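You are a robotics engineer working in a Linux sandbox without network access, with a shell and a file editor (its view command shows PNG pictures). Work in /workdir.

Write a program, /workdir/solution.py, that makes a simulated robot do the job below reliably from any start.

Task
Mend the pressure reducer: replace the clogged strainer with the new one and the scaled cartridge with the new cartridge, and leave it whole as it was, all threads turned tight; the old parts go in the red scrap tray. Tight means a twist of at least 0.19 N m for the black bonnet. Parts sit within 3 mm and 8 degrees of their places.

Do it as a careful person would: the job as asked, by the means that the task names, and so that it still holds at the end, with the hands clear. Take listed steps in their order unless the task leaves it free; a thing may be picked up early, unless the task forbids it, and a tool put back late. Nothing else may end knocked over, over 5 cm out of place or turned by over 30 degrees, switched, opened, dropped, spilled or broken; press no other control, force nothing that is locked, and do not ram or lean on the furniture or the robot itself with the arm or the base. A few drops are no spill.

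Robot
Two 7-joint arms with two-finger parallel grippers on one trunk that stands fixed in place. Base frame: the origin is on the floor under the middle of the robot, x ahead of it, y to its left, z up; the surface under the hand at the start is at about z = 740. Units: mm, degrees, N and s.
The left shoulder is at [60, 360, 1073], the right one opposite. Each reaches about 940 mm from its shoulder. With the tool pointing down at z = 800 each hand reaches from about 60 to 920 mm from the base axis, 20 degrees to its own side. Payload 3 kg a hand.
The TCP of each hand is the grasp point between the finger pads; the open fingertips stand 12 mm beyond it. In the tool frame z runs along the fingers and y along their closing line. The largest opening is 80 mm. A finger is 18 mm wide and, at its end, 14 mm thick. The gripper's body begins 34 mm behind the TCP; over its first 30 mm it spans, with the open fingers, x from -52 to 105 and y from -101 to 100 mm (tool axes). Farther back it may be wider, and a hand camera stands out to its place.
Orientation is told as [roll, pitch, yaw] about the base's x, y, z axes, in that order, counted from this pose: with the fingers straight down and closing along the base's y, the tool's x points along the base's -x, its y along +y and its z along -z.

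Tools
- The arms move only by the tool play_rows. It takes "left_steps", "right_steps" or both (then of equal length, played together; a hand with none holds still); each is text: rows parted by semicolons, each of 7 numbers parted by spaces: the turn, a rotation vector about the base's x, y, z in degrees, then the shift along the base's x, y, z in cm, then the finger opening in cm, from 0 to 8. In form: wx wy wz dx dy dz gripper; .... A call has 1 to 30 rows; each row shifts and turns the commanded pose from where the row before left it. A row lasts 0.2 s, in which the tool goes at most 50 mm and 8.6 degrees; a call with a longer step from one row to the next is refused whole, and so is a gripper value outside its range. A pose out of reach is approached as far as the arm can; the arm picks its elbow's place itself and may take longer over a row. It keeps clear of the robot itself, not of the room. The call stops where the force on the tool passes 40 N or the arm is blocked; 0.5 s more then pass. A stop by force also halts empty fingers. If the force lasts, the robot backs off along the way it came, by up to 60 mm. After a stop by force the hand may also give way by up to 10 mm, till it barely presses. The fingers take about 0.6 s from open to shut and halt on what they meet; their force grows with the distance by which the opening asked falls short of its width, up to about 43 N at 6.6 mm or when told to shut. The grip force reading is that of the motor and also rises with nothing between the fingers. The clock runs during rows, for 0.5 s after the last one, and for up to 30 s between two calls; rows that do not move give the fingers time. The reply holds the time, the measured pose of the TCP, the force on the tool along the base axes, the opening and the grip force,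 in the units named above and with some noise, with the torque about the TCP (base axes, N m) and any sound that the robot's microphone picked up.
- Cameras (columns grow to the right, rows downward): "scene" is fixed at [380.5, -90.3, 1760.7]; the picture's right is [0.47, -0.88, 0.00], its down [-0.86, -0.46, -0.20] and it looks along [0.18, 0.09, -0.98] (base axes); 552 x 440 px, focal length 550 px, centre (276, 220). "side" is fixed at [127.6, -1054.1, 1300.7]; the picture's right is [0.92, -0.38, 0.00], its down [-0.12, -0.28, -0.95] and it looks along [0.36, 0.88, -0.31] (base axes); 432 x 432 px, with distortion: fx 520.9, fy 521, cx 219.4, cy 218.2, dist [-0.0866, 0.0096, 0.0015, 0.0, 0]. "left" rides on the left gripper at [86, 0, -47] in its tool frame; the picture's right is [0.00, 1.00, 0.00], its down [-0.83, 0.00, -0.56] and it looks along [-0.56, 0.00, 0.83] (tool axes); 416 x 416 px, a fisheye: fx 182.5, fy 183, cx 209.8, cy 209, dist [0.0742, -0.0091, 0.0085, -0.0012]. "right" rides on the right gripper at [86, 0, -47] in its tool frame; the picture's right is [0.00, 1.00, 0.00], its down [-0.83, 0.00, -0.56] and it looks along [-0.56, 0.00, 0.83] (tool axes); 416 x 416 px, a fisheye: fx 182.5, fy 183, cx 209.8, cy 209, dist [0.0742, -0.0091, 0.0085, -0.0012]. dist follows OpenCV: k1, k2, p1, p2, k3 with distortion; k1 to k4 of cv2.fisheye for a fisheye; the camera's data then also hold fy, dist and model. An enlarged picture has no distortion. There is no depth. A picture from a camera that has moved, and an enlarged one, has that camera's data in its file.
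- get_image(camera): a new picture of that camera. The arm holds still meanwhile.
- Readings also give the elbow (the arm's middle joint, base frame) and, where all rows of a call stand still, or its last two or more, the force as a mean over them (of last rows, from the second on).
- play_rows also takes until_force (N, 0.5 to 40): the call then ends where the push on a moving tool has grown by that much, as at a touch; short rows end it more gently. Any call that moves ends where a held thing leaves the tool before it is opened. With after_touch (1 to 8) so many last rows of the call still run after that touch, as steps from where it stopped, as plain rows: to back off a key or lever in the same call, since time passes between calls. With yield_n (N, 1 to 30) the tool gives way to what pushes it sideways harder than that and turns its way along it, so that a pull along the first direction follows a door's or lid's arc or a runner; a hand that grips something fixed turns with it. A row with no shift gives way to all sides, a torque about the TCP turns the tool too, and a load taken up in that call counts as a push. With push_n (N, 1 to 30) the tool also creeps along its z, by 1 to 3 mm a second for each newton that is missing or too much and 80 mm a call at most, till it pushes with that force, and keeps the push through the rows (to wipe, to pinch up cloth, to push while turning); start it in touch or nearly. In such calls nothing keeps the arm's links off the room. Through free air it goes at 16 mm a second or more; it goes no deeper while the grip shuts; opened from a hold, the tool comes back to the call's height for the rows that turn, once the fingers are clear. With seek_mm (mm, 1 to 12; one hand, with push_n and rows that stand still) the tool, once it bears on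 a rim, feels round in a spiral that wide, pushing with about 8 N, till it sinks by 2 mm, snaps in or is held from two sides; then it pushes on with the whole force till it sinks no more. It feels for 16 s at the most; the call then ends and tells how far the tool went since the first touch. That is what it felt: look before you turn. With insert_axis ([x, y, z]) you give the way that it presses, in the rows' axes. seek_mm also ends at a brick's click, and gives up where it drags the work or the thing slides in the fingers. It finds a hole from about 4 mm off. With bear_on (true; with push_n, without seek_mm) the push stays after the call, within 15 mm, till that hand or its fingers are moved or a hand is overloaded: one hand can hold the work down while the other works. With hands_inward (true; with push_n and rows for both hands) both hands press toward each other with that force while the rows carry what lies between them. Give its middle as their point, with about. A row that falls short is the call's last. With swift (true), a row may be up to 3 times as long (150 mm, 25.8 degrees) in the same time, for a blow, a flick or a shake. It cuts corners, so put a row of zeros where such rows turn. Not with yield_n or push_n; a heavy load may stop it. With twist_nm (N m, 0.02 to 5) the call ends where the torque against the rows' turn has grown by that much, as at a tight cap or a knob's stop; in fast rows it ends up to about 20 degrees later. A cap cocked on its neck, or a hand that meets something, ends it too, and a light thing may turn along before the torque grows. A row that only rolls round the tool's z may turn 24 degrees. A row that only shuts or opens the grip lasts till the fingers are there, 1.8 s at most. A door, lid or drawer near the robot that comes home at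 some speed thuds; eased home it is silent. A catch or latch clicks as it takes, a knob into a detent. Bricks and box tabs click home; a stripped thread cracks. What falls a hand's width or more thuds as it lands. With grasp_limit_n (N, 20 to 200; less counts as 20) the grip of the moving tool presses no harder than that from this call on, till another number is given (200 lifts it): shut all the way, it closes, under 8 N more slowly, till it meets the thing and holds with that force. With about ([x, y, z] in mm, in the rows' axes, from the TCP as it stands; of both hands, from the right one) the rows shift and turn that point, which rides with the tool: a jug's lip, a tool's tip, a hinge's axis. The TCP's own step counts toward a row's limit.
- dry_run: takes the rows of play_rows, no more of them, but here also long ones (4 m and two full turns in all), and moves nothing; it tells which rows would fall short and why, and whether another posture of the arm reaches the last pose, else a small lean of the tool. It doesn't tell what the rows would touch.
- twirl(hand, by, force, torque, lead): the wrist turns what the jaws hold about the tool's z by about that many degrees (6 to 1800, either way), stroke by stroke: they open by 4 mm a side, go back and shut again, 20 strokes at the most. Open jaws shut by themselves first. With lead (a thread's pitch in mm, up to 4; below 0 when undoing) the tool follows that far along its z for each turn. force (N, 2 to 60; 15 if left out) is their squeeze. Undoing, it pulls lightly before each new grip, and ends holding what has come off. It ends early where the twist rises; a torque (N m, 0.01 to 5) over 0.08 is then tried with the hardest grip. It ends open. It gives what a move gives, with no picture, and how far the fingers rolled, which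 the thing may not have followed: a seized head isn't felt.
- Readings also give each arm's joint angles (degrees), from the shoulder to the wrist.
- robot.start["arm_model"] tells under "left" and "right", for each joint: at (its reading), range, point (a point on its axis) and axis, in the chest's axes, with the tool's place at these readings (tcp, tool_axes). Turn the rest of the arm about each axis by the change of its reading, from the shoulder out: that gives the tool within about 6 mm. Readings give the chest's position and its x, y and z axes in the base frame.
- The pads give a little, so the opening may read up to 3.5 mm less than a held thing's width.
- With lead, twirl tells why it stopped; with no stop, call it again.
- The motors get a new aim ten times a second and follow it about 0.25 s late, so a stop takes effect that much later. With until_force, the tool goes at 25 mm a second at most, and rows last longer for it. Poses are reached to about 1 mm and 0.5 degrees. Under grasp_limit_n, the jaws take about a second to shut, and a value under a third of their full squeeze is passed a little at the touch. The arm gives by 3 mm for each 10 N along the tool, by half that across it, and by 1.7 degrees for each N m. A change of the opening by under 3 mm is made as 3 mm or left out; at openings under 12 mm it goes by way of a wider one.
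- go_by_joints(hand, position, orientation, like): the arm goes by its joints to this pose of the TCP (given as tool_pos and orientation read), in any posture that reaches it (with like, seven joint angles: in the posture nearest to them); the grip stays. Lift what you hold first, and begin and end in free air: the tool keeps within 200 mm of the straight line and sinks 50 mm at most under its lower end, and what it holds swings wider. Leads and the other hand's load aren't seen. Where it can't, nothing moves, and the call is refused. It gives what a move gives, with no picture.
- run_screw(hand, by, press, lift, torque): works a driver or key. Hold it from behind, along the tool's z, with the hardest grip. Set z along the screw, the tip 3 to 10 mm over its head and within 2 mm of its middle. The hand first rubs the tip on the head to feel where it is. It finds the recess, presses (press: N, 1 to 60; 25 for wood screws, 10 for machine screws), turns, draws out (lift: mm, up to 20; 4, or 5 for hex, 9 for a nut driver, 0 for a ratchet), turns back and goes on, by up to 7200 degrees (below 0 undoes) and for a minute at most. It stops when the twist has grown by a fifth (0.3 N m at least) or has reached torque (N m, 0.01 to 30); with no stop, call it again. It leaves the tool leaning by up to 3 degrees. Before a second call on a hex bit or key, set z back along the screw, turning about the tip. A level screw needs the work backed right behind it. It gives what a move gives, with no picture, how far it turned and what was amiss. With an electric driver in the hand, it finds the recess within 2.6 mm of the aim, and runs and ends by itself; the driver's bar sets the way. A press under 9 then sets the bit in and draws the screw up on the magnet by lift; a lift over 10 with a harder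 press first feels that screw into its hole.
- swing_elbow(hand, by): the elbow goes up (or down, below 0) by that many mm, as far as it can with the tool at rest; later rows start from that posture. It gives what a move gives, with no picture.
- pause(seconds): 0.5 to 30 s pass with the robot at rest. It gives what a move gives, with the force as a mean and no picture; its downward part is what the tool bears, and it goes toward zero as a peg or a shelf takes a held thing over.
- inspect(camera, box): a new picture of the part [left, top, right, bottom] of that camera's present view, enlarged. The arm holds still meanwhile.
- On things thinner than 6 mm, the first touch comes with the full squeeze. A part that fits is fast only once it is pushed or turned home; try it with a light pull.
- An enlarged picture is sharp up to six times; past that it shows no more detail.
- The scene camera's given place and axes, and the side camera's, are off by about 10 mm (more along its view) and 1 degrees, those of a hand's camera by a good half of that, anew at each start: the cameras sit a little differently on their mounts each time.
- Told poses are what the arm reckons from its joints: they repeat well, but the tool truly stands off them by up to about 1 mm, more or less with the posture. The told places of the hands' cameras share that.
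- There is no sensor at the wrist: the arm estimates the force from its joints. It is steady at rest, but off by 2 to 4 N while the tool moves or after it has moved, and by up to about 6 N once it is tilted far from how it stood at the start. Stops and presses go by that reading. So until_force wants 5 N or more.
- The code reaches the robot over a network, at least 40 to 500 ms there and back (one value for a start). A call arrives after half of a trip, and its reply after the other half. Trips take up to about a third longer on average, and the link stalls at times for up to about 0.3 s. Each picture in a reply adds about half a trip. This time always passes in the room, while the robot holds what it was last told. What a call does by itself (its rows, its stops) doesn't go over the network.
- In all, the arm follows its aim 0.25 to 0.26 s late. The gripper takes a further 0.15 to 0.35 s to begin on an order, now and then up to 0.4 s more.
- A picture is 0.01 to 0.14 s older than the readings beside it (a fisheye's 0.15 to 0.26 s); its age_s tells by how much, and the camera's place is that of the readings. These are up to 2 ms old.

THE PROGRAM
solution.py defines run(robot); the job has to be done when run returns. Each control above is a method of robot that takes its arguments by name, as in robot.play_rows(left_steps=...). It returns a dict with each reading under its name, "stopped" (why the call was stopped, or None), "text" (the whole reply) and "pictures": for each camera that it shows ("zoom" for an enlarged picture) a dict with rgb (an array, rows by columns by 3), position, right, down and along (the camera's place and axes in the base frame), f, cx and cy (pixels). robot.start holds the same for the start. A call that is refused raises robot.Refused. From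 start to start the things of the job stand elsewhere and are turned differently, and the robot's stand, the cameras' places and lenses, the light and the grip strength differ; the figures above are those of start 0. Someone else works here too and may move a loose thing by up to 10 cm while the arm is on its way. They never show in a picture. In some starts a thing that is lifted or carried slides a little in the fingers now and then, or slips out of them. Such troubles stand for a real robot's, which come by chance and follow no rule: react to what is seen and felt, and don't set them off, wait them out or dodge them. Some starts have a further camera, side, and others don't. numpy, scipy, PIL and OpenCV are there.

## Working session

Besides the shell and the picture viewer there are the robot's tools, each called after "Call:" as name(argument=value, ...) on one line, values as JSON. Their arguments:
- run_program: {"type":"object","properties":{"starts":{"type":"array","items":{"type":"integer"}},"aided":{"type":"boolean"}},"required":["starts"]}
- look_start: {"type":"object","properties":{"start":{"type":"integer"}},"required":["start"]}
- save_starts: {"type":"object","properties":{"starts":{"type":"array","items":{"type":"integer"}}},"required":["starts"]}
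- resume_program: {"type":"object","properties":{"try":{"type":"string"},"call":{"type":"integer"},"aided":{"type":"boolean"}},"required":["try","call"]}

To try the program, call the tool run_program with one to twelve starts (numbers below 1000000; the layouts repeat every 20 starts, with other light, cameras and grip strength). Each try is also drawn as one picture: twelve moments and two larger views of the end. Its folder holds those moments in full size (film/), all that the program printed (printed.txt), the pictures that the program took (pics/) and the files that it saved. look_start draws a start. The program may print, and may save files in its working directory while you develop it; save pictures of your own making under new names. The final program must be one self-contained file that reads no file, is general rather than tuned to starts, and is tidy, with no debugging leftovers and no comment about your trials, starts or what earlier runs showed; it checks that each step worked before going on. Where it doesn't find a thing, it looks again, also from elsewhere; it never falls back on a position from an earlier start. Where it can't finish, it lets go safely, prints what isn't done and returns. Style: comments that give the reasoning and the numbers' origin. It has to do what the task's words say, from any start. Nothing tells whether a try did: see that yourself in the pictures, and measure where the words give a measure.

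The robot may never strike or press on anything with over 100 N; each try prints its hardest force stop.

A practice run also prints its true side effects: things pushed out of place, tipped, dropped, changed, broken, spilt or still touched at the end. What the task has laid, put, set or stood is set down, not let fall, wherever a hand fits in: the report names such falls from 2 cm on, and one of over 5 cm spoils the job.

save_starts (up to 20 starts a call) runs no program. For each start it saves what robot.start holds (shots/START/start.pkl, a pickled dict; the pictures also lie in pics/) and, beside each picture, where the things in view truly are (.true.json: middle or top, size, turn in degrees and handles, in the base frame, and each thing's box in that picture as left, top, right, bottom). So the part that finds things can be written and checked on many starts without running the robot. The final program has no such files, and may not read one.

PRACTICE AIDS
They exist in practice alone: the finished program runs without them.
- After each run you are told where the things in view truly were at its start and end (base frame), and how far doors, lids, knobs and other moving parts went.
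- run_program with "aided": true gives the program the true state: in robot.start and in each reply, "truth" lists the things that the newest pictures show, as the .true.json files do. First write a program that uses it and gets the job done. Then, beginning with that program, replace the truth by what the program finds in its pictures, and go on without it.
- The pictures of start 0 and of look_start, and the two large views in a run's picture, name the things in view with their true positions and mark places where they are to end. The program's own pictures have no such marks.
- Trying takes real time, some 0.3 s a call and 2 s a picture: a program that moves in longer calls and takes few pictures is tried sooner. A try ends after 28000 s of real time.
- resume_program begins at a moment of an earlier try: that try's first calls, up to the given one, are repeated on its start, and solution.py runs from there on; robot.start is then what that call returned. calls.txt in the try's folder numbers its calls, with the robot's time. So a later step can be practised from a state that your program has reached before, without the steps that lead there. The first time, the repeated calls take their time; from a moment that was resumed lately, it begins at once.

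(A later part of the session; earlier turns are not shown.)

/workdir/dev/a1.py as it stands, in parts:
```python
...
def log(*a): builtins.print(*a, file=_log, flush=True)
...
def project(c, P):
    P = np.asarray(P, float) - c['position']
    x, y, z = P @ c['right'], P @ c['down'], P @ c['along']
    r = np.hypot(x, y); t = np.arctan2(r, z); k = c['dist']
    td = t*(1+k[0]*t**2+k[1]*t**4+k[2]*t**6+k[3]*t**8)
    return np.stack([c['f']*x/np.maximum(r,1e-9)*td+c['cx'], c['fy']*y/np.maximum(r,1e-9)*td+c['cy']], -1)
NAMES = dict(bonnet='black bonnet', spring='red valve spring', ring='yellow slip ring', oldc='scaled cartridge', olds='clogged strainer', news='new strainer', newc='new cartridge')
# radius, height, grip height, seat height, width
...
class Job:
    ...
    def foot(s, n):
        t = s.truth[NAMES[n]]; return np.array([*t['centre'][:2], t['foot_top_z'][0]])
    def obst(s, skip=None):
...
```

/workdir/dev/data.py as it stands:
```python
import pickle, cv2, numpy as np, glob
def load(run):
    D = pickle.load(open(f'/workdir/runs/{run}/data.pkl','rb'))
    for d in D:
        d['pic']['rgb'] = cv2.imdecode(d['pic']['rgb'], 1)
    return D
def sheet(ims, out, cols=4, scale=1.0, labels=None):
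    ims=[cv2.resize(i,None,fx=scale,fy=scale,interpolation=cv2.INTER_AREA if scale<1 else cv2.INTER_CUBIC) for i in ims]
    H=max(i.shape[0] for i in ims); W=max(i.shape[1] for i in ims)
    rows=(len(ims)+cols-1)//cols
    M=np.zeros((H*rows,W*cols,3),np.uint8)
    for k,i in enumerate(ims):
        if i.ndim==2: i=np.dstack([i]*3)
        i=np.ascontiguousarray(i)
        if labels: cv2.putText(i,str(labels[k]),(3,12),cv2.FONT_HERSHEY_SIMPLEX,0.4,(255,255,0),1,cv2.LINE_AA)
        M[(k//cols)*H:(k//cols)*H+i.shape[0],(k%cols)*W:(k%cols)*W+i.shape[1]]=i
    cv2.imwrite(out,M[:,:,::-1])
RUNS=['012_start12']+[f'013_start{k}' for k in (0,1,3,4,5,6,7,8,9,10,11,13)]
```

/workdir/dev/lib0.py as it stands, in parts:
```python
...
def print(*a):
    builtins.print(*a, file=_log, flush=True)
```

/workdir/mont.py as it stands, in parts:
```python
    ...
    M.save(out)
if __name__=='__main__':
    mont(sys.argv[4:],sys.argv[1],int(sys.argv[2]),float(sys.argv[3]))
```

View /tmp/a.png

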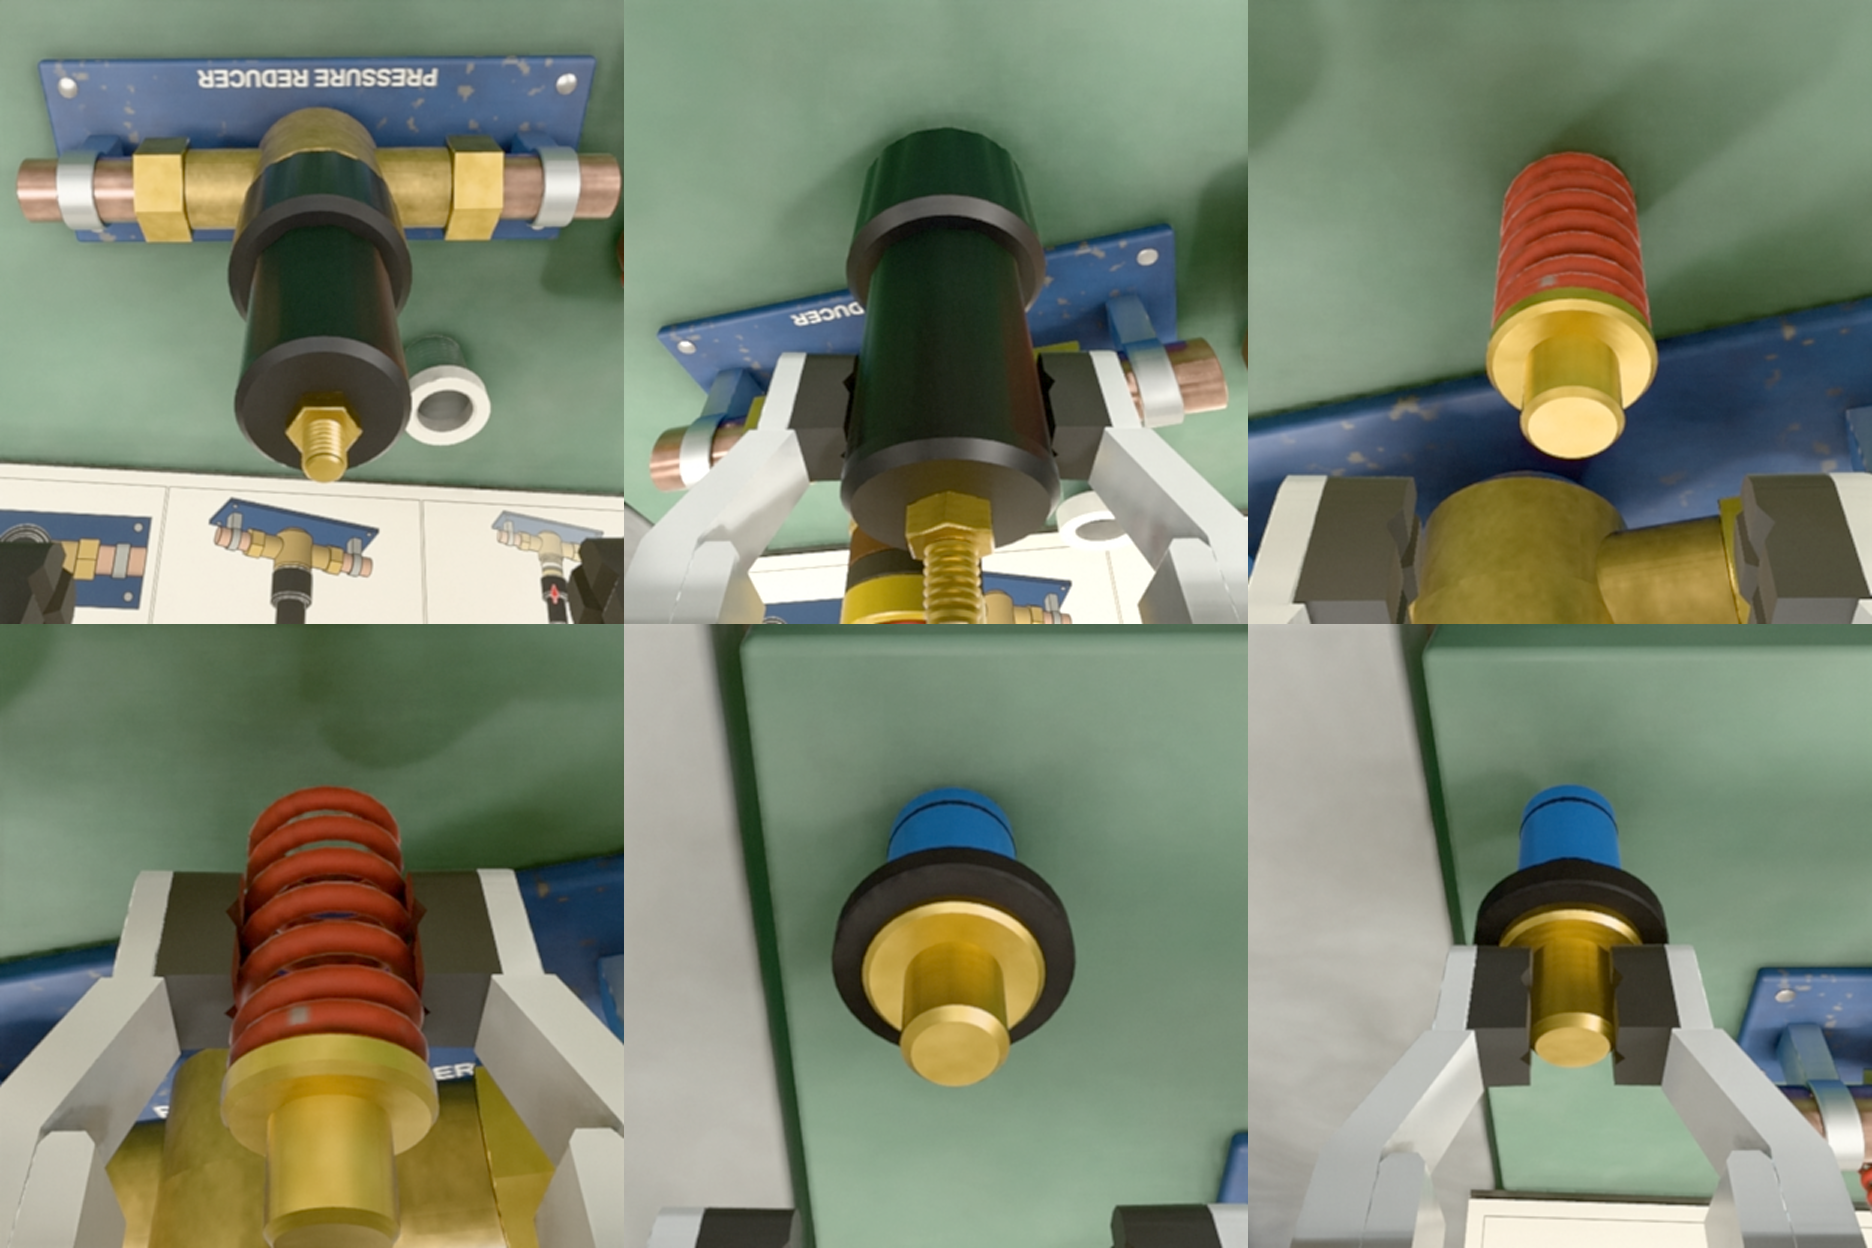

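View /tmp/b.png

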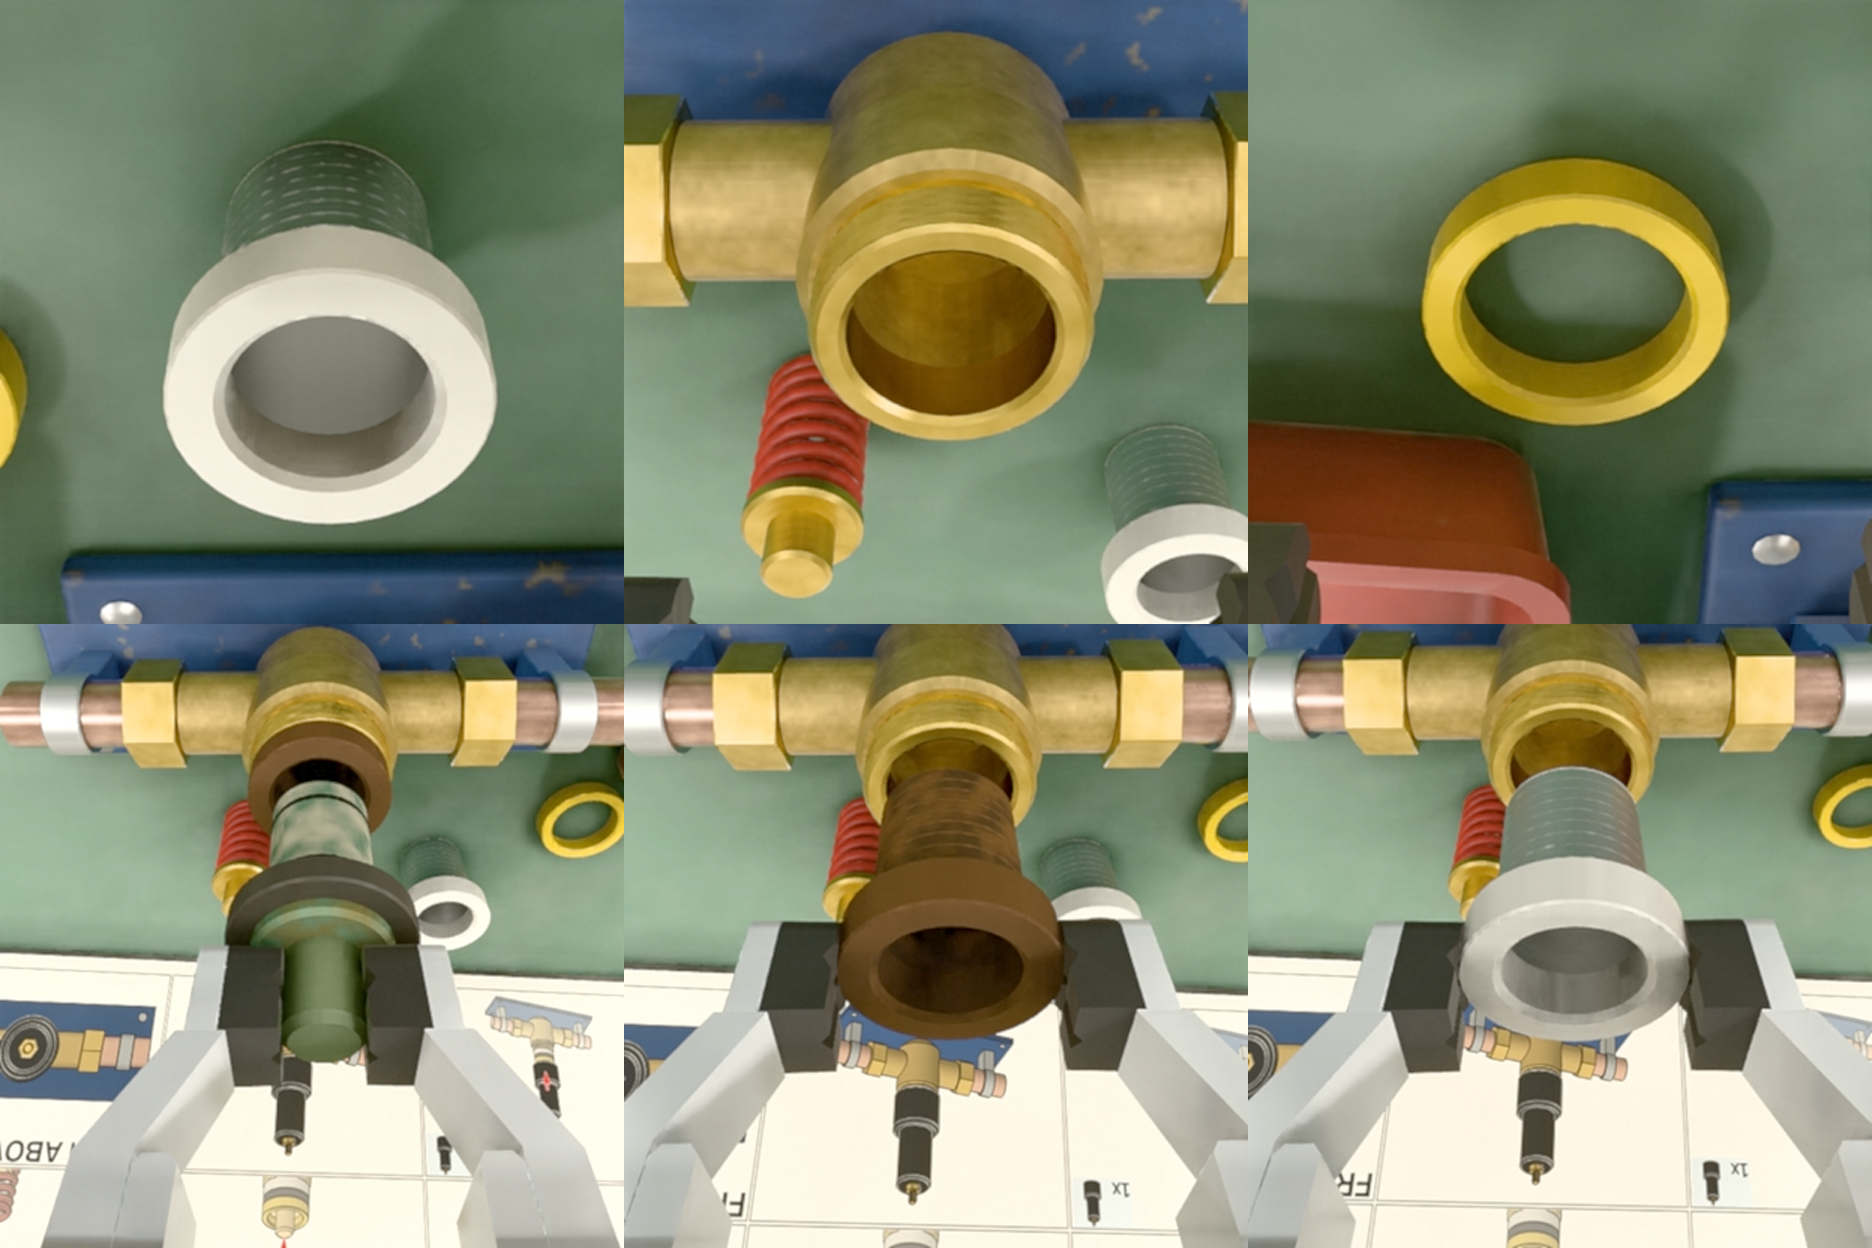

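```bash
cd /workdir/dev; cat > vis.py <<'E'
import math
import numpy as np, cv2
from scipy.spatial.transform import Rotation
UP = np.array([0., 0., 1.])
def unit(v):
    return v / np.maximum(np.linalg.norm(v, axis=-1, keepdims=True), 1e-9)
def turn(degrees):
    return Rotation.from_rotvec(degrees, degrees=True).as_matrix()
def frame(axis):
    x = unit(np.cross([0, 1, 0] if abs(axis[1]) < 0.9 else [1, 0, 0], axis))
    return np.column_stack([x, np.cross(axis, x), axis])
def sample(image, uv):
    flat = uv.reshape(-1, 2).astype(np.float32)
    pad = -len(flat) % 1024
    grid = np.vstack([flat, np.zeros((pad, 2), np.float32)]).reshape(-1, 1024, 2)
    out = cv2.remap(image, grid, None, cv2.INTER_LINEAR, borderMode=cv2.BORDER_CONSTANT)
    return out.reshape(-1, *image.shape[2:])[:len(flat)].reshape(*uv.shape[:-1], *image.shape[2:])

class Solid:
    CELL = 0.2
    def __init__(s, outline):
        s.rz = np.array([p[:2] for p in outline], float)
        s.colours = [p[2] if len(p) > 2 else None for p in outline]
        s.radius, s.height = s.rz.max(0)
        s.mask = np.zeros((int(s.height / s.CELL) + 3, int(s.radius / s.CELL) + 3), np.uint8)
        both = np.round(s.rz / s.CELL + [0, 1]).astype(np.int32)
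        cv2.fillPoly(s.mask, [both], 1)
        s.mask = cv2.erode(s.mask, np.ones((3, 3), np.uint8), borderType=cv2.BORDER_REFLECT).astype(bool)
    def inside(s, p):
        r = np.minimum(np.hypot(p[..., 0], p[..., 1]) / s.CELL + .5, s.mask.shape[1] - 1).astype(int)
        z = np.clip(p[..., 2] / s.CELL + 1.5, 0, s.mask.shape[0] - 1).astype(int)
        return s.mask[z, r]
    def edges(s, eye, step=1.5):
        P, T, I = [], [], []
        for k, (r, z) in enumerate(s.rz):
            if r > 0:
                a = np.linspace(0, 2 * np.pi, int(2 * np.pi * r / step), endpoint=False)
                P.append(np.column_stack([r * np.cos(a), r * np.sin(a), np.full(len(a), z)]))
                T.append(np.column_stack([-np.sin(a), np.cos(a), 0 * a])); I += [(k, 0)] * len(a)
        bearing, away = math.atan2(eye[1], eye[0]), math.hypot(eye[0], eye[1])
        for k, ((r0, z0), (r1, z1)) in enumerate(zip(s.rz, s.rz[1:])):
            if z1 - z0 < 2: continue
            c = (r0 + (r1 - r0) / (z1 - z0) * (eye[2] - z0)) / max(away, 1e-6)
            if abs(c) >= 1: continue
            n = int((z1 - z0) / step); t = (np.arange(n) + .5) / n
            for a in (bearing + math.acos(c), bearing - math.acos(c)):
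                p0, p1 = (np.array([r * math.cos(a), r * math.sin(a), z]) for r, z in ((r0, z0), (r1, z1)))
                P.append(p0 + t[:, None] * (p1 - p0)); T.append(np.tile(unit(p1 - p0), (n, 1))); I += [(k, v) for v in t]
        return np.vstack(P), np.vstack(T), np.array(I)

class Body:
    def __init__(s, solid, foot, axis=UP):
        s.solid, s.foot, s.axis = solid, np.array(foot, float), np.array(axis, float)
        s.rot = frame(s.axis)
    @property
    def centre(s): return s.foot + s.axis * s.solid.height / 2
    def inside(s, p): return s.solid.inside((p - s.foot) @ s.rot)
    def moved(s, d):
        rot = turn(s.rot[:, :2] @ d[3:5]) if len(d) > 3 else np.eye(3)
        axis = rot @ s.axis
        return Body(s.solid, s.centre + d[:3] - axis * s.solid.height / 2, axis)

class Hand:
    def __init__(s, pos, rot, gap): s.pos, s.rot, s.gap = pos, rot, gap
    def inside(s, p):
        x, y, z = np.moveaxis((p - s.pos) @ s.rot, -1, 0)
        side = abs(y) - s.gap / 2
        finger = (abs(x) < 10) & (z < 13) & (side > -.5 + np.maximum(-z - 14, 0) * .3) & (side < 15 + np.maximum(-z - 5, 0))
        return finger | ((z < -32) & (x < 55))

class View:
    def __init__(s, pic, mount=np.zeros(6), hand=None):
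        s.pic, s.hand = pic, hand
        s.told = np.column_stack([pic['right'], pic['down'], pic['along']])
        s.set(mount)
        s.rgb = pic['rgb']; s._t = {}
        s.tone = np.log(s.rgb.astype(np.float32) + 25)
    def set(s, mount):
        s.eye = s.pic['position'] + s.told @ mount[:3]
        s.rot = s.told @ turn(mount[3:])
    def project(s, points):
        c = s.pic
        x, y, z = np.moveaxis((points - s.eye) @ s.rot, -1, 0)
        if c.get('model') == 'fisheye':
            r = np.maximum(np.hypot(x, y), 1e-9); t = np.minimum(np.arctan2(r, z), 1.6)
            k = t * np.polyval([*c['dist'][::-1], 1], t * t) / r
        else:
            k = 1 / np.maximum(z, 1)
        return np.stack([c['f'] * x * k + c['cx'] - .5, c.get('fy', c['f']) * y * k + c['cy'] - .5], -1)
    def sees(s, points, others):
        uv = s.project(points)
        ok = np.all((uv > 3) & (uv < np.array(s.rgb.shape[1::-1]) - 4), axis=-1)
        steps = np.concatenate([np.arange(.5, 8, .5), np.arange(8, 90, 2.)])
        rays = points[:, None] + unit(s.eye - points)[:, None] * steps[:, None]
        for o in others + ([s.hand] if s.hand else []):
            ok[ok] = ~o.inside(rays[ok]).any(1)
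        return ok
    def tensor(s, blur):
        if blur not in s._t:
            g = cv2.GaussianBlur(s.tone, (0, 0), blur)
            gx, gy = (cv2.Sobel(g, cv2.CV_32F, *d, scale=blur / 8) for d in ((1, 0), (0, 1)))
            a, b = (gx * gx - gy * gy).sum(2), (2 * gx * gy).sum(2)
            size = np.sqrt((gx * gx + gy * gy).sum(2))
            s._t[blur] = np.dstack([a, b]) / (size * (size + .04) + 1e-9)[..., None]
        return s._t[blur]
    def outline(s, body, others, step=1.5):
        P, T, I = body.solid.edges((s.eye - body.foot) @ body.rot, step)
        W = body.foot + P @ body.rot.T
        ok = s.sees(W, [body] + others)
        t = unit(s.project(W[ok] + .1 * T[ok] @ body.rot.T) - s.project(W[ok]))
        return W[ok], np.column_stack([t[:, 1], -t[:, 0]]), I[ok]
    def match(s, uv, normal, reach):
        t = np.arange(-reach - 1, reach + 1.01, .5)
        two = np.column_stack([normal[:, 0] ** 2 - normal[:, 1] ** 2, 2 * normal[:, 0] * normal[:, 1]])
        at = uv[:, None] + t[:, None] * normal[:, None]
        if 'soft' not in s._t: s._t['soft'] = cv2.GaussianBlur(np.sqrt(s.rgb.astype(np.float32)), (0, 0), .8)
        line = sample(s._t['soft'], at)
        g = np.linalg.norm(line[:, 2:] - line[:, :-2], axis=2)
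        along = (sample(s.tensor(1.), at[:, 2:-2]) * two[:, None]).sum(2)
        a, b, c = g[:, :-2], g[:, 1:-1], g[:, 2:]
        merit = np.where((b >= a) & (b > c), np.maximum(along, 0), 0)
        k = np.argmax(merit * np.exp(-.5 * (t[2:-2] / reach) ** 2 * 2), 1); i = np.arange(len(k))
        a, b, c = a[i, k], b[i, k], c[i, k]
        return t[2:-2][k] + np.clip(.25 * (a - c) / np.minimum(a - 2 * b + c, -1e-6), -.25, .25), merit[i, k]

def jacobian(view, body, W):
    uv = view.project(W); arm = W - body.centre
    moves = [np.broadcast_to(e, W.shape) for e in np.eye(3)] + [np.cross(e, arm) * math.pi / 180 for e in body.rot.T[:2]]
    return uv, np.stack([(view.project(W + .05 * m) - uv) / .05 for m in moves], -1)

def refine(view, body, others, sigma, prior, rounds=(3, 2, 1.5, 1.5)):
    for reach in rounds:
        W, n, I = view.outline(body, others)
        if len(W) < 20: return body, 0
        uv, J = jacobian(view, body, W)
        off, merit = view.match(uv, n, reach)
        A = (n[:, :, None] * J).sum(1)
        pull = np.concatenate([prior.centre - body.centre, np.degrees(np.cross(body.axis, prior.axis) @ body.rot[:, :2])])
        d = np.zeros(5); K = np.diag(1 / np.asarray(sigma, float) ** 2)
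        for _ in range(5):
            w = .3 * merit / (1 + ((off - A @ d) / (reach / 3)) ** 2) ** 2
            d = np.linalg.solve(A.T @ (A * w[:, None]) + K, A.T @ (w * off) + K @ pull)
        body = body.moved(d)
    return body, float(np.mean(merit * np.exp(-.5 * (off - A @ d) ** 2)))

def fit(view, guess, others=[], span=(6, 6, 6), tilt=1e-3, tries=3):
    W, n, I = view.outline(guess, others, 2.5)
    if len(W) < 15: return guess, 0
    uv, J = jacobian(view, guess, W)
    span = np.maximum(span, 1e-3)
    A = J[:, :, :3] * span
    power, ways = np.linalg.eigh(np.einsum('nij,nik->jk', (n[:, :, None] * A).sum(1)[:, None], (n[:, :, None] * A).sum(1)[:, None]) / len(W))
    pixels = np.sqrt(np.maximum(power, 0))
    pitch = 1.5
    while np.prod(2 * np.floor(pixels / pitch) + 1) > 6000: pitch *= 1.15
    axes = [np.arange(-(p // pitch), p // pitch + 1) * pitch / max(p, 1e-9) for p in pixels]
    grid = np.stack(np.meshgrid(*axes, indexing='ij'), -1).reshape(-1, 3) @ ways.T
    grid = grid[np.linalg.norm(grid, axis=1) <= 1.05]
    two = np.column_stack([n[:, 0] ** 2 - n[:, 1] ** 2, 2 * n[:, 0] * n[:, 1]]).astype(np.float32)
    at = uv + (grid @ A.reshape(-1, 3).T).reshape(len(grid), -1, 2)
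    score = (sample(view.tensor(1. if pitch < 2.2 else 2.), at) * two).sum(2).mean(1)
    best = (guess, 0)
    for _ in range(tries):
        k = np.argmax(score)
        if score[k] <= 0: break
        found = refine(view, guess.moved(grid[k] * span), others, [*span, tilt, tilt], guess)
        best = max(best, found, key=lambda f: f[1])
        score[np.linalg.norm((grid - grid[k]) @ ways * pixels, axis=1) < 1.9 * pitch] = 0
    return best
E
cat > models.py <<'E'
from vis import *
OUT = dict(
 ring=[(13.5,0),(18.5,0),(18.5,8),(14.7,8),(13.5,6.8),(13.5,0)],
 strainer=[(0,0),(14,0),(14,32),(18.5,32),(18.5,39),(13,39),(11.7,37.7),(11.7,2),(0,2)],
 cartridge=[(0,0),(11,0),(11,34),(18.5,34),(18.5,39),(17.5,40),(13.5,40),(13.5,42.5),(7,43),(7,57.8),(5.8,59),(0,59)],
 spring=[(0,0),(11,0),(12,2),(12,40),(12.5,40),(12.5,44),(7,44),(7,54),(6,55),(0,55)],
 bonnet=[(0,0),(24,0),(24.5,30),(21.5,33),(18,33),(18,78),(16,80),(4,80),(4,102),(0,102)],
 body=[(0,0),(23,0),(23,22),(21,24),(19.5,24),(19.5,35),(18.3,36),(16,36),(15,35),(15,4),(0,4)],
)
KIND=dict(ring='ring',news='strainer',olds='strainer',newc='cartridge',oldc='cartridge',spring='spring',bonnet='bonnet',body='body')
NAMES = dict(bonnet='black bonnet', spring='red valve spring', ring='yellow slip ring', oldc='scaled cartridge', olds='clogged strainer', news='new strainer', newc='new cartridge')
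def subject(d, V):
    t=d['tag']
    if t=='body': return 'body', np.array([*V,780.])
    n='bonnet' if t in('calib','undo','screw') else t.split()[-1]
    if t.startswith('wide') or n not in NAMES: return None, None
    T=d['truth'][NAMES[n]]
    return n, np.array([*T['centre'][:2],T['foot_top_z'][0]])
def draw(view, body, others=[], scale=2, col=(0,255,255), im=None):
    if im is None: im=cv2.resize((255*(view.rgb/255.)**0.7).astype(np.uint8),None,fx=scale,fy=scale,interpolation=cv2.INTER_CUBIC)
    W,n,I=view.outline(body,others)
    for u,v in view.project(W): cv2.circle(im,(int((u+.5)*scale),int((v+.5)*scale)),1,col,-1)
    return im
E
python -c "
from data import *; from models import *; import time
D=load('013_start9'); V=D[4]['truth']['black bonnet']['centre'][:2]
ims=[]
for tag in ('calib','after spring','before newc','before news','body','after ring'):
    d=[d for d in D if d['tag']==tag][3 if tag=='calib' else 0]
    n,f=subject(d,V); v=View(d['pic'],hand=Hand(d['pos'],d['rot'],d['gap']))
    t=time.time(); b,sc=fit(v,Body(Solid(OUT[KIND[n]]),f),span=(12,12,12)); print(tag,(b.foot-f)@v.told,sc,time.time()-t)
    ims.append(draw(v,b))
sheet(ims,'/tmp/a.png',3,0.75)
"
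```

```text
calib [1.68630725 1.24663617 5.07143753] 0.39291286904693346 0.13785815238952637
after spring [ 1.13399083  0.68402312 10.08968896] 0.5193399945244752 0.1356029510498047
before newc [ 1.96190923 -1.06577124  5.53835141] 0.4117947753084866 0.09232711791992188
before news [ 1.6611016  -0.50430292  5.20925813] 0.4626019832003882 0.08773493766784668
body [ 1.82830297 -2.00615657 10.68507484] 0.4177295165935987 0.11528134346008301
after ring [ 1.17686167 -0.15231641  5.82933201] 0.43286328479511554 0.08485031127929688
```

View /tmp/a.png

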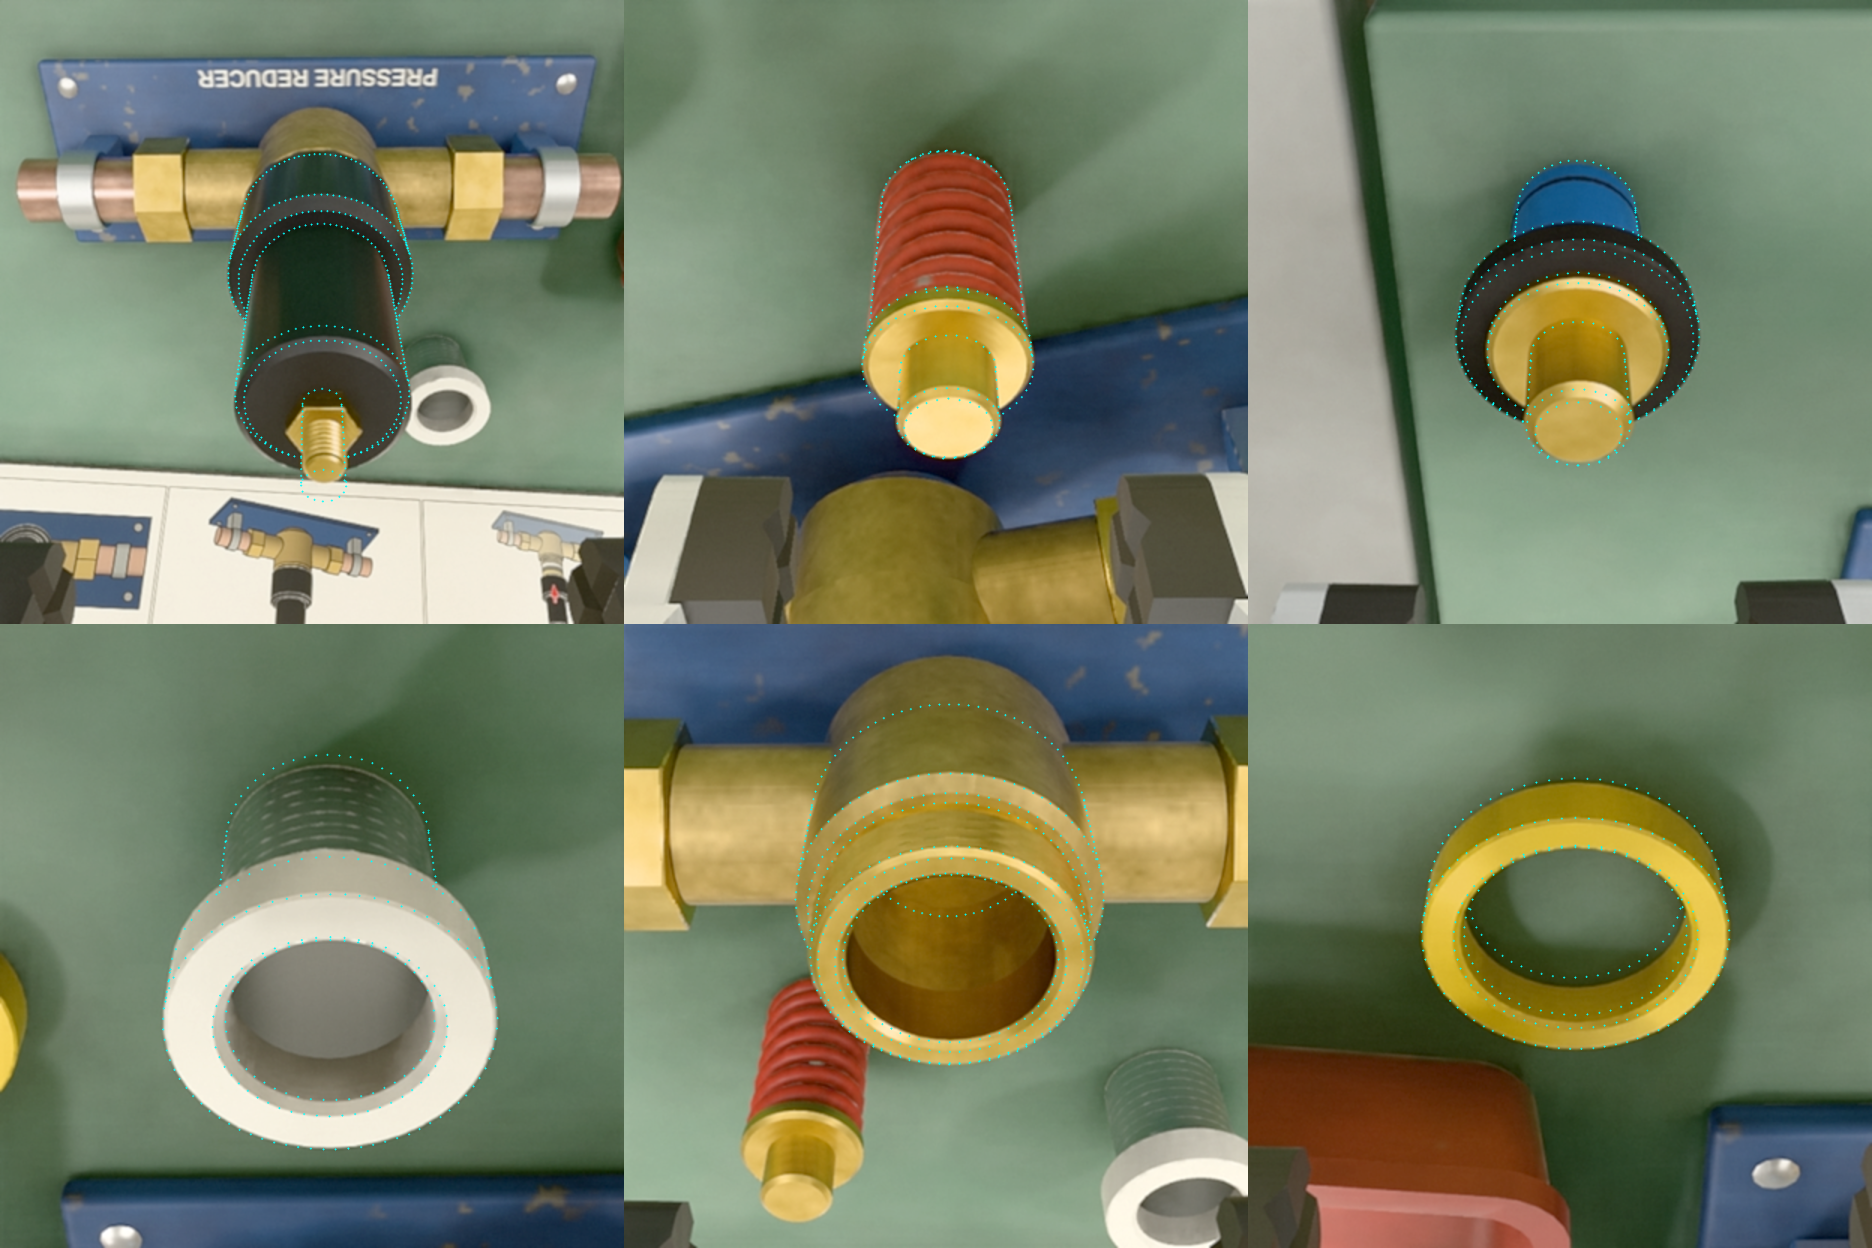

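```bash
cd /workdir/dev; cat > ba.py <<'E'
from data import *; from models import *
import scipy.sparse as sp, scipy.sparse.linalg as spl, pickle, sys, os
SEAT=dict(bonnet=806,spring=832,ring=829,oldc=789,olds=784,news=784,newc=789)
def others_of(d,n,V,S):
    o=[]
    for m,N in NAMES.items():
        if m!=n and N in d['truth']:
            T=d['truth'][N]; f=np.array([*T['centre'][:2],T['foot_top_z'][0]])
            if np.hypot(*(f[:2]-V))<5 and T['tilt']<5: o.append(Body(S[KIND[m]],f))
    if n!='body': o.append(Body(S['body'],[*V,816-S['body'].height]))
    return o
def items(runs=RUNS):
    L=[]
    for r in runs:
        D=load(r); V=np.array(D[4]['truth']['black bonnet']['centre'][:2])
        for d in D:
            n,f=subject(d,V)
            if n is None or (n!='body' and d['truth'][NAMES[n]]['tilt']>0): continue
            L.append(dict(run=r,d=d,n=n,f=f,V=V))
    return L
if __name__=='__main__':
    S={k:Solid(v) for k,v in OUT.items()}
    L=items(); mounts={}
    for r in RUNS:
        A=[];b=[]
        for it in L:
            d=it['d']
            if it['run']!=r or it['n'] not in('news','newc','ring','bonnet') or d['tag'].split()[0] not in('before','after','calib','at'): continue
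            v=View(d['pic'],hand=Hand(d['pos'],d['rot'],d['gap']))
            g=Body(S[KIND[it['n']]],it['f']); o=others_of(d,it['n'],it['V'],S)
            f,sc=fit(v,g,o,span=(13,13,13))
            p=(g.centre-v.eye)@v.told; q=(f.centre-v.eye)@v.told
            u=unit(p); Wm=np.eye(3)-0.7*np.outer(u,u)
            A.append(Wm@np.hstack([-np.eye(3),np.cross(p,np.eye(3)).T*np.pi/180])); b.append(Wm@(q-p))
        A=np.vstack(A);b=np.concatenate(b);w=np.ones(len(b))
        for k in range(10):
            m=np.linalg.solve(A.T@(A*w[:,None])+np.diag([.02]*3+[2]*3),A.T@(w*b)); e=b-A@m; w=np.repeat(1/(1+(e.reshape(-1,3)**2).sum(1)),3)
        print(r,m.round(2),len(b)//3,np.median(np.linalg.norm(e.reshape(-1,3),axis=1)).round(2),flush=True); mounts[r]=m
    pickle.dump(mounts,open('mounts.pkl','wb'))
E
time python ba.py
```

```text
012_start12 [ 2.24  3.38  4.55  0.31 -0.02 -0.05] 22 1.88
013_start0 [ 0.4   2.86 -5.6   0.12  0.09  0.02] 7 0.93
013_start1 [ -2.15   1.16 -12.48   0.48  -0.12  -0.07] 22 2.02
013_start3 [ 0.45 -0.49  1.6   0.2  -0.09 -0.09] 12 1.09
013_start4 [ 0.12 -4.86  8.19  0.19 -0.05 -0.07] 6 1.34
013_start5 [-2.64  1.48 -3.51  0.31 -0.    0.04] 22 1.67
013_start6 [-1.15  2.41  3.94  0.34 -0.32 -0.33] 22 1.12
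013_start7 [-2.11  0.59 -1.18  0.57  0.08  0.06] 22 1.05
013_start8 [ 1.58  2.42  9.35  0.44 -0.02 -0.12] 23 1.14
013_start9 [-1.93  1.43 -6.5   0.48  0.08  0.1 ] 22 1.0
013_start10 [-2.99  2.85  9.97 -0.17 -0.11 -0.16] 18 1.2
013_start11 [ -1.11  -0.81 -11.06   0.44  -0.19  -0.13] 22 1.67
013_start13 [ 1.45  4.66 -1.92  0.33 -0.03 -0.11] 22 1.22
real	0m26.977s
user	0m46.996s
sys	0m1.223s
```

```bash
cd /workdir/dev; cat > hough.py <<'E'
from ba import *
S={k:Solid(v) for k,v in OUT.items()}
mounts=pickle.load(open('mounts.pkl','rb'))
L=items(RUNS[5:10]); kinds=sys.argv[1:]
ims=[]
for kind in kinds:
    sol=S[kind]
    rr=np.arange(2,27,.125); zz=np.arange(-16 if kind=='body' else -3,sol.height+3,.125)
    acc=np.zeros((len(zz),len(rr))); cnt=np.zeros_like(acc)+1e-3
    a=np.radians(np.arange(0,360,15.)); N=0
    for it in L:
        d=it['d']
        if KIND[it['n']]!=kind or it['n'] in('oldc',): continue
        if kind=='bonnet' and d['tag'] in('screw','undo','down bonnet','gripped bonnet'): continue
        v=View(d['pic'],mounts[it['run']],Hand(d['pos'],d['rot'],d['gap']))
        f=it['f'].copy()
        if kind=='body': f[2]=816-sol.height
        o=others_of(d,it['n'],it['V'],S)
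        b,sc=fit(v,Body(sol,f),o,span=(2,2,1))
        if sc<.25: continue
        N+=1
        R,Z,A=np.meshgrid(rr,zz,a,indexing='xy')
        W=b.foot+np.stack([R*np.cos(A),R*np.sin(A),Z],-1); T=np.stack([-np.sin(A),np.cos(A),0*A],-1)
        Wc=W[::8,::8]; rays=unit(v.eye-Wc)
        ok=v.sees((Wc+1.5*rays).reshape(-1,3),[b]+o).reshape(Wc.shape[:3])
        ok=np.repeat(np.repeat(ok,8,0),8,1)[:len(zz),:len(rr)]
        uv=v.project(W); t=unit(v.project(W+.1*T)-uv); n0,n1=t[...,1],-t[...,0]
        g=sample(v.tensor(1.),uv); s=np.maximum(g[...,0]*(n0*n0-n1*n1)+g[...,1]*2*n0*n1,0)
        acc+=(s*ok).sum(2); cnt+=ok.sum(2)
    H=acc/(cnt+N*1.); print(kind,N,H.max())
    k=2 if sol.height<62 else 1.25
    im=cv2.applyColorMap((255*(H/H.max())**1.5).astype(np.uint8)[::-1],cv2.COLORMAP_INFERNO)[:,:,::-1]
    im=np.ascontiguousarray(cv2.resize(im,None,fx=k,fy=k))
    px=lambda r,z:(int(((r-rr[0])*8+.5)*k),int(((zz[-1]-z)*8+.5)*k))
    for z in range(-15,105,5): cv2.putText(im,str(z),(0,px(0,z)[1]+4),0,.4,(255,255,255)); cv2.line(im,(22,px(0,z)[1]),(28,px(0,z)[1]),(255,255,255))
    for r in range(5,27,5): cv2.line(im,(px(r,0)[0],0),(px(r,0)[0],8),(255,255,255))
    for r,z in sol.rz: cv2.circle(im,px(r,z),3,(0,255,0),1)
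    from scipy.ndimage import maximum_filter
    pk=np.argwhere((H==maximum_filter(H,7))&(H>.5*H.max()))
    print([(float(rr[j]),float(zz[i]),round(float(H[i,j]),2)) for i,j in pk])
    ims.append(im)
H=max(i.shape[0] for i in ims)
cv2.imwrite('/tmp/a.png',np.hstack([np.pad(i,((H-len(i),0),(0,4),(0,0))) for i in ims])[:,:,::-1])
E
time python hough.py ring strainer cartridge spring bonnet body
```

```text
ring 68 0.7090164563292504
[(16.5, -1.375, 0.6), (17.0, -1.375, 0.64), (15.625, -1.125, 0.58), (17.5, -0.5, 0.51), (14.75, -0.125, 0.61), (18.375, 0.375, 0.71), (14.0, 0.5, 0.61), (17.125, 6.75, 0.51), (14.125, 7.25, 0.62), (18.25, 7.625, 0.64), (14.875, 8.125, 0.56)]
strainer 64 0.7707434032487044
[(14.0, 2.375, 0.54), (3.0, 18.25, 0.4), (14.875, 27.0, 0.44), (15.875, 28.0, 0.46), (16.875, 28.5, 0.51), (18.5, 30.625, 0.68), (13.0, 36.875, 0.63), (11.75, 37.875, 0.77), (18.375, 38.625, 0.64), (12.875, 39.125, 0.58)]
cartridge 32 0.7453811840590329
[(9.25, -2.125, 0.56), (10.25, -1.125, 0.63), (11.375, 1.0, 0.67), (11.25, 4.75, 0.64), (11.5, 5.25, 0.64), (11.125, 7.0, 0.69), (10.0, 23.75, 0.52), (10.75, 24.5, 0.52), (10.875, 25.0, 0.53), (12.875, 27.0, 0.52), (13.875, 28.125, 0.52), (14.875, 29.25, 0.52), (17.5, 31.875, 0.62), (18.25, 33.375, 0.7), (20.0, 37.0, 0.41), (18.625, 39.25, 0.59), (13.0, 40.0, 0.73), (13.75, 41.0, 0.75), (11.875, 41.375, 0.52), (13.625, 42.0, 0.74), (7.5, 42.75, 0.38), (15.625, 42.75, 0.47), (6.0, 54.75, 0.44), (7.0, 55.625, 0.4), (5.0, 57.0, 0.38), (7.5, 57.0, 0.44), (7.0, 58.0, 0.38), (5.875, 58.5, 0.47)]
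spring 69 0.6596306949266236
[(8.375, -2.125, 0.51), (9.5, -1.125, 0.56), (11.375, 0.875, 0.65), (12.0, 2.0, 0.66), (14.375, 4.375, 0.43), (11.0, 4.875, 0.59), (12.125, 5.0, 0.59), (14.5, 5.0, 0.44), (11.0, 6.75, 0.57), (12.0, 7.75, 0.57), (15.875, 10.0, 0.34), (11.0, 10.5, 0.58), (15.875, 11.0, 0.35), (11.0, 12.25, 0.56), (11.375, 13.125, 0.54), (11.0, 16.5, 0.52), (11.0, 18.0, 0.56), (11.0, 22.0, 0.51), (11.0, 24.25, 0.52), (11.0, 27.875, 0.5), (11.125, 30.125, 0.5), (11.75, 31.125, 0.5), (11.0, 33.25, 0.47), (11.0, 33.875, 0.47), (12.0, 34.625, 0.45), (11.75, 36.875, 0.43), (12.0, 37.375, 0.43), (12.0, 37.875, 0.44), (11.0, 38.375, 0.47), (12.125, 40.0, 0.47), (13.0, 42.0, 0.37), (12.125, 42.5, 0.5), (12.25, 43.0, 0.57), (11.375, 44.0, 0.5), (7.0, 44.25, 0.38), (6.125, 52.875, 0.47), (6.875, 54.0, 0.57), (5.75, 54.75, 0.55)]
bonnet 68 0.6920074149663011
[(24.375, -2.625, 0.69), (25.0, 24.125, 0.35), (24.625, 30.625, 0.68), (21.0, 31.875, 0.56), (18.0, 33.75, 0.42), (21.75, 33.875, 0.59), (3.0, 80.0, 0.35), (18.0, 83.0, 0.6), (16.0, 85.0, 0.58), (4.25, 87.0, 0.48), (7.625, 87.0, 0.42), (4.625, 88.0, 0.48), (3.25, 89.5, 0.6), (6.75, 89.875, 0.64), (5.625, 92.0, 0.39), (3.0, 99.0, 0.47), (4.0, 99.125, 0.39), (3.125, 100.25, 0.42)]
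body 5 0.8369204160145841
[(23.625, -16.0, 0.49), (5.0, 5.0, 0.43), (4.0, 6.0, 0.44), (4.0, 7.0, 0.44), (3.0, 8.0, 0.43), (22.0, 20.0, 0.57), (16.0, 20.75, 0.43), (22.625, 21.375, 0.69), (14.625, 22.5, 0.5), (20.25, 22.625, 0.59), (19.375, 23.75, 0.58), (21.375, 25.0, 0.5), (19.125, 25.125, 0.6), (16.0, 31.5, 0.78), (14.5, 33.25, 0.84), (16.0, 33.875, 0.57), (18.875, 34.0, 0.72), (15.375, 35.0, 0.67), (18.125, 35.0, 0.68), (16.375, 36.625, 0.54)]
real	3m44.633s
user	3m17.286s
sys	0m24.710s
```

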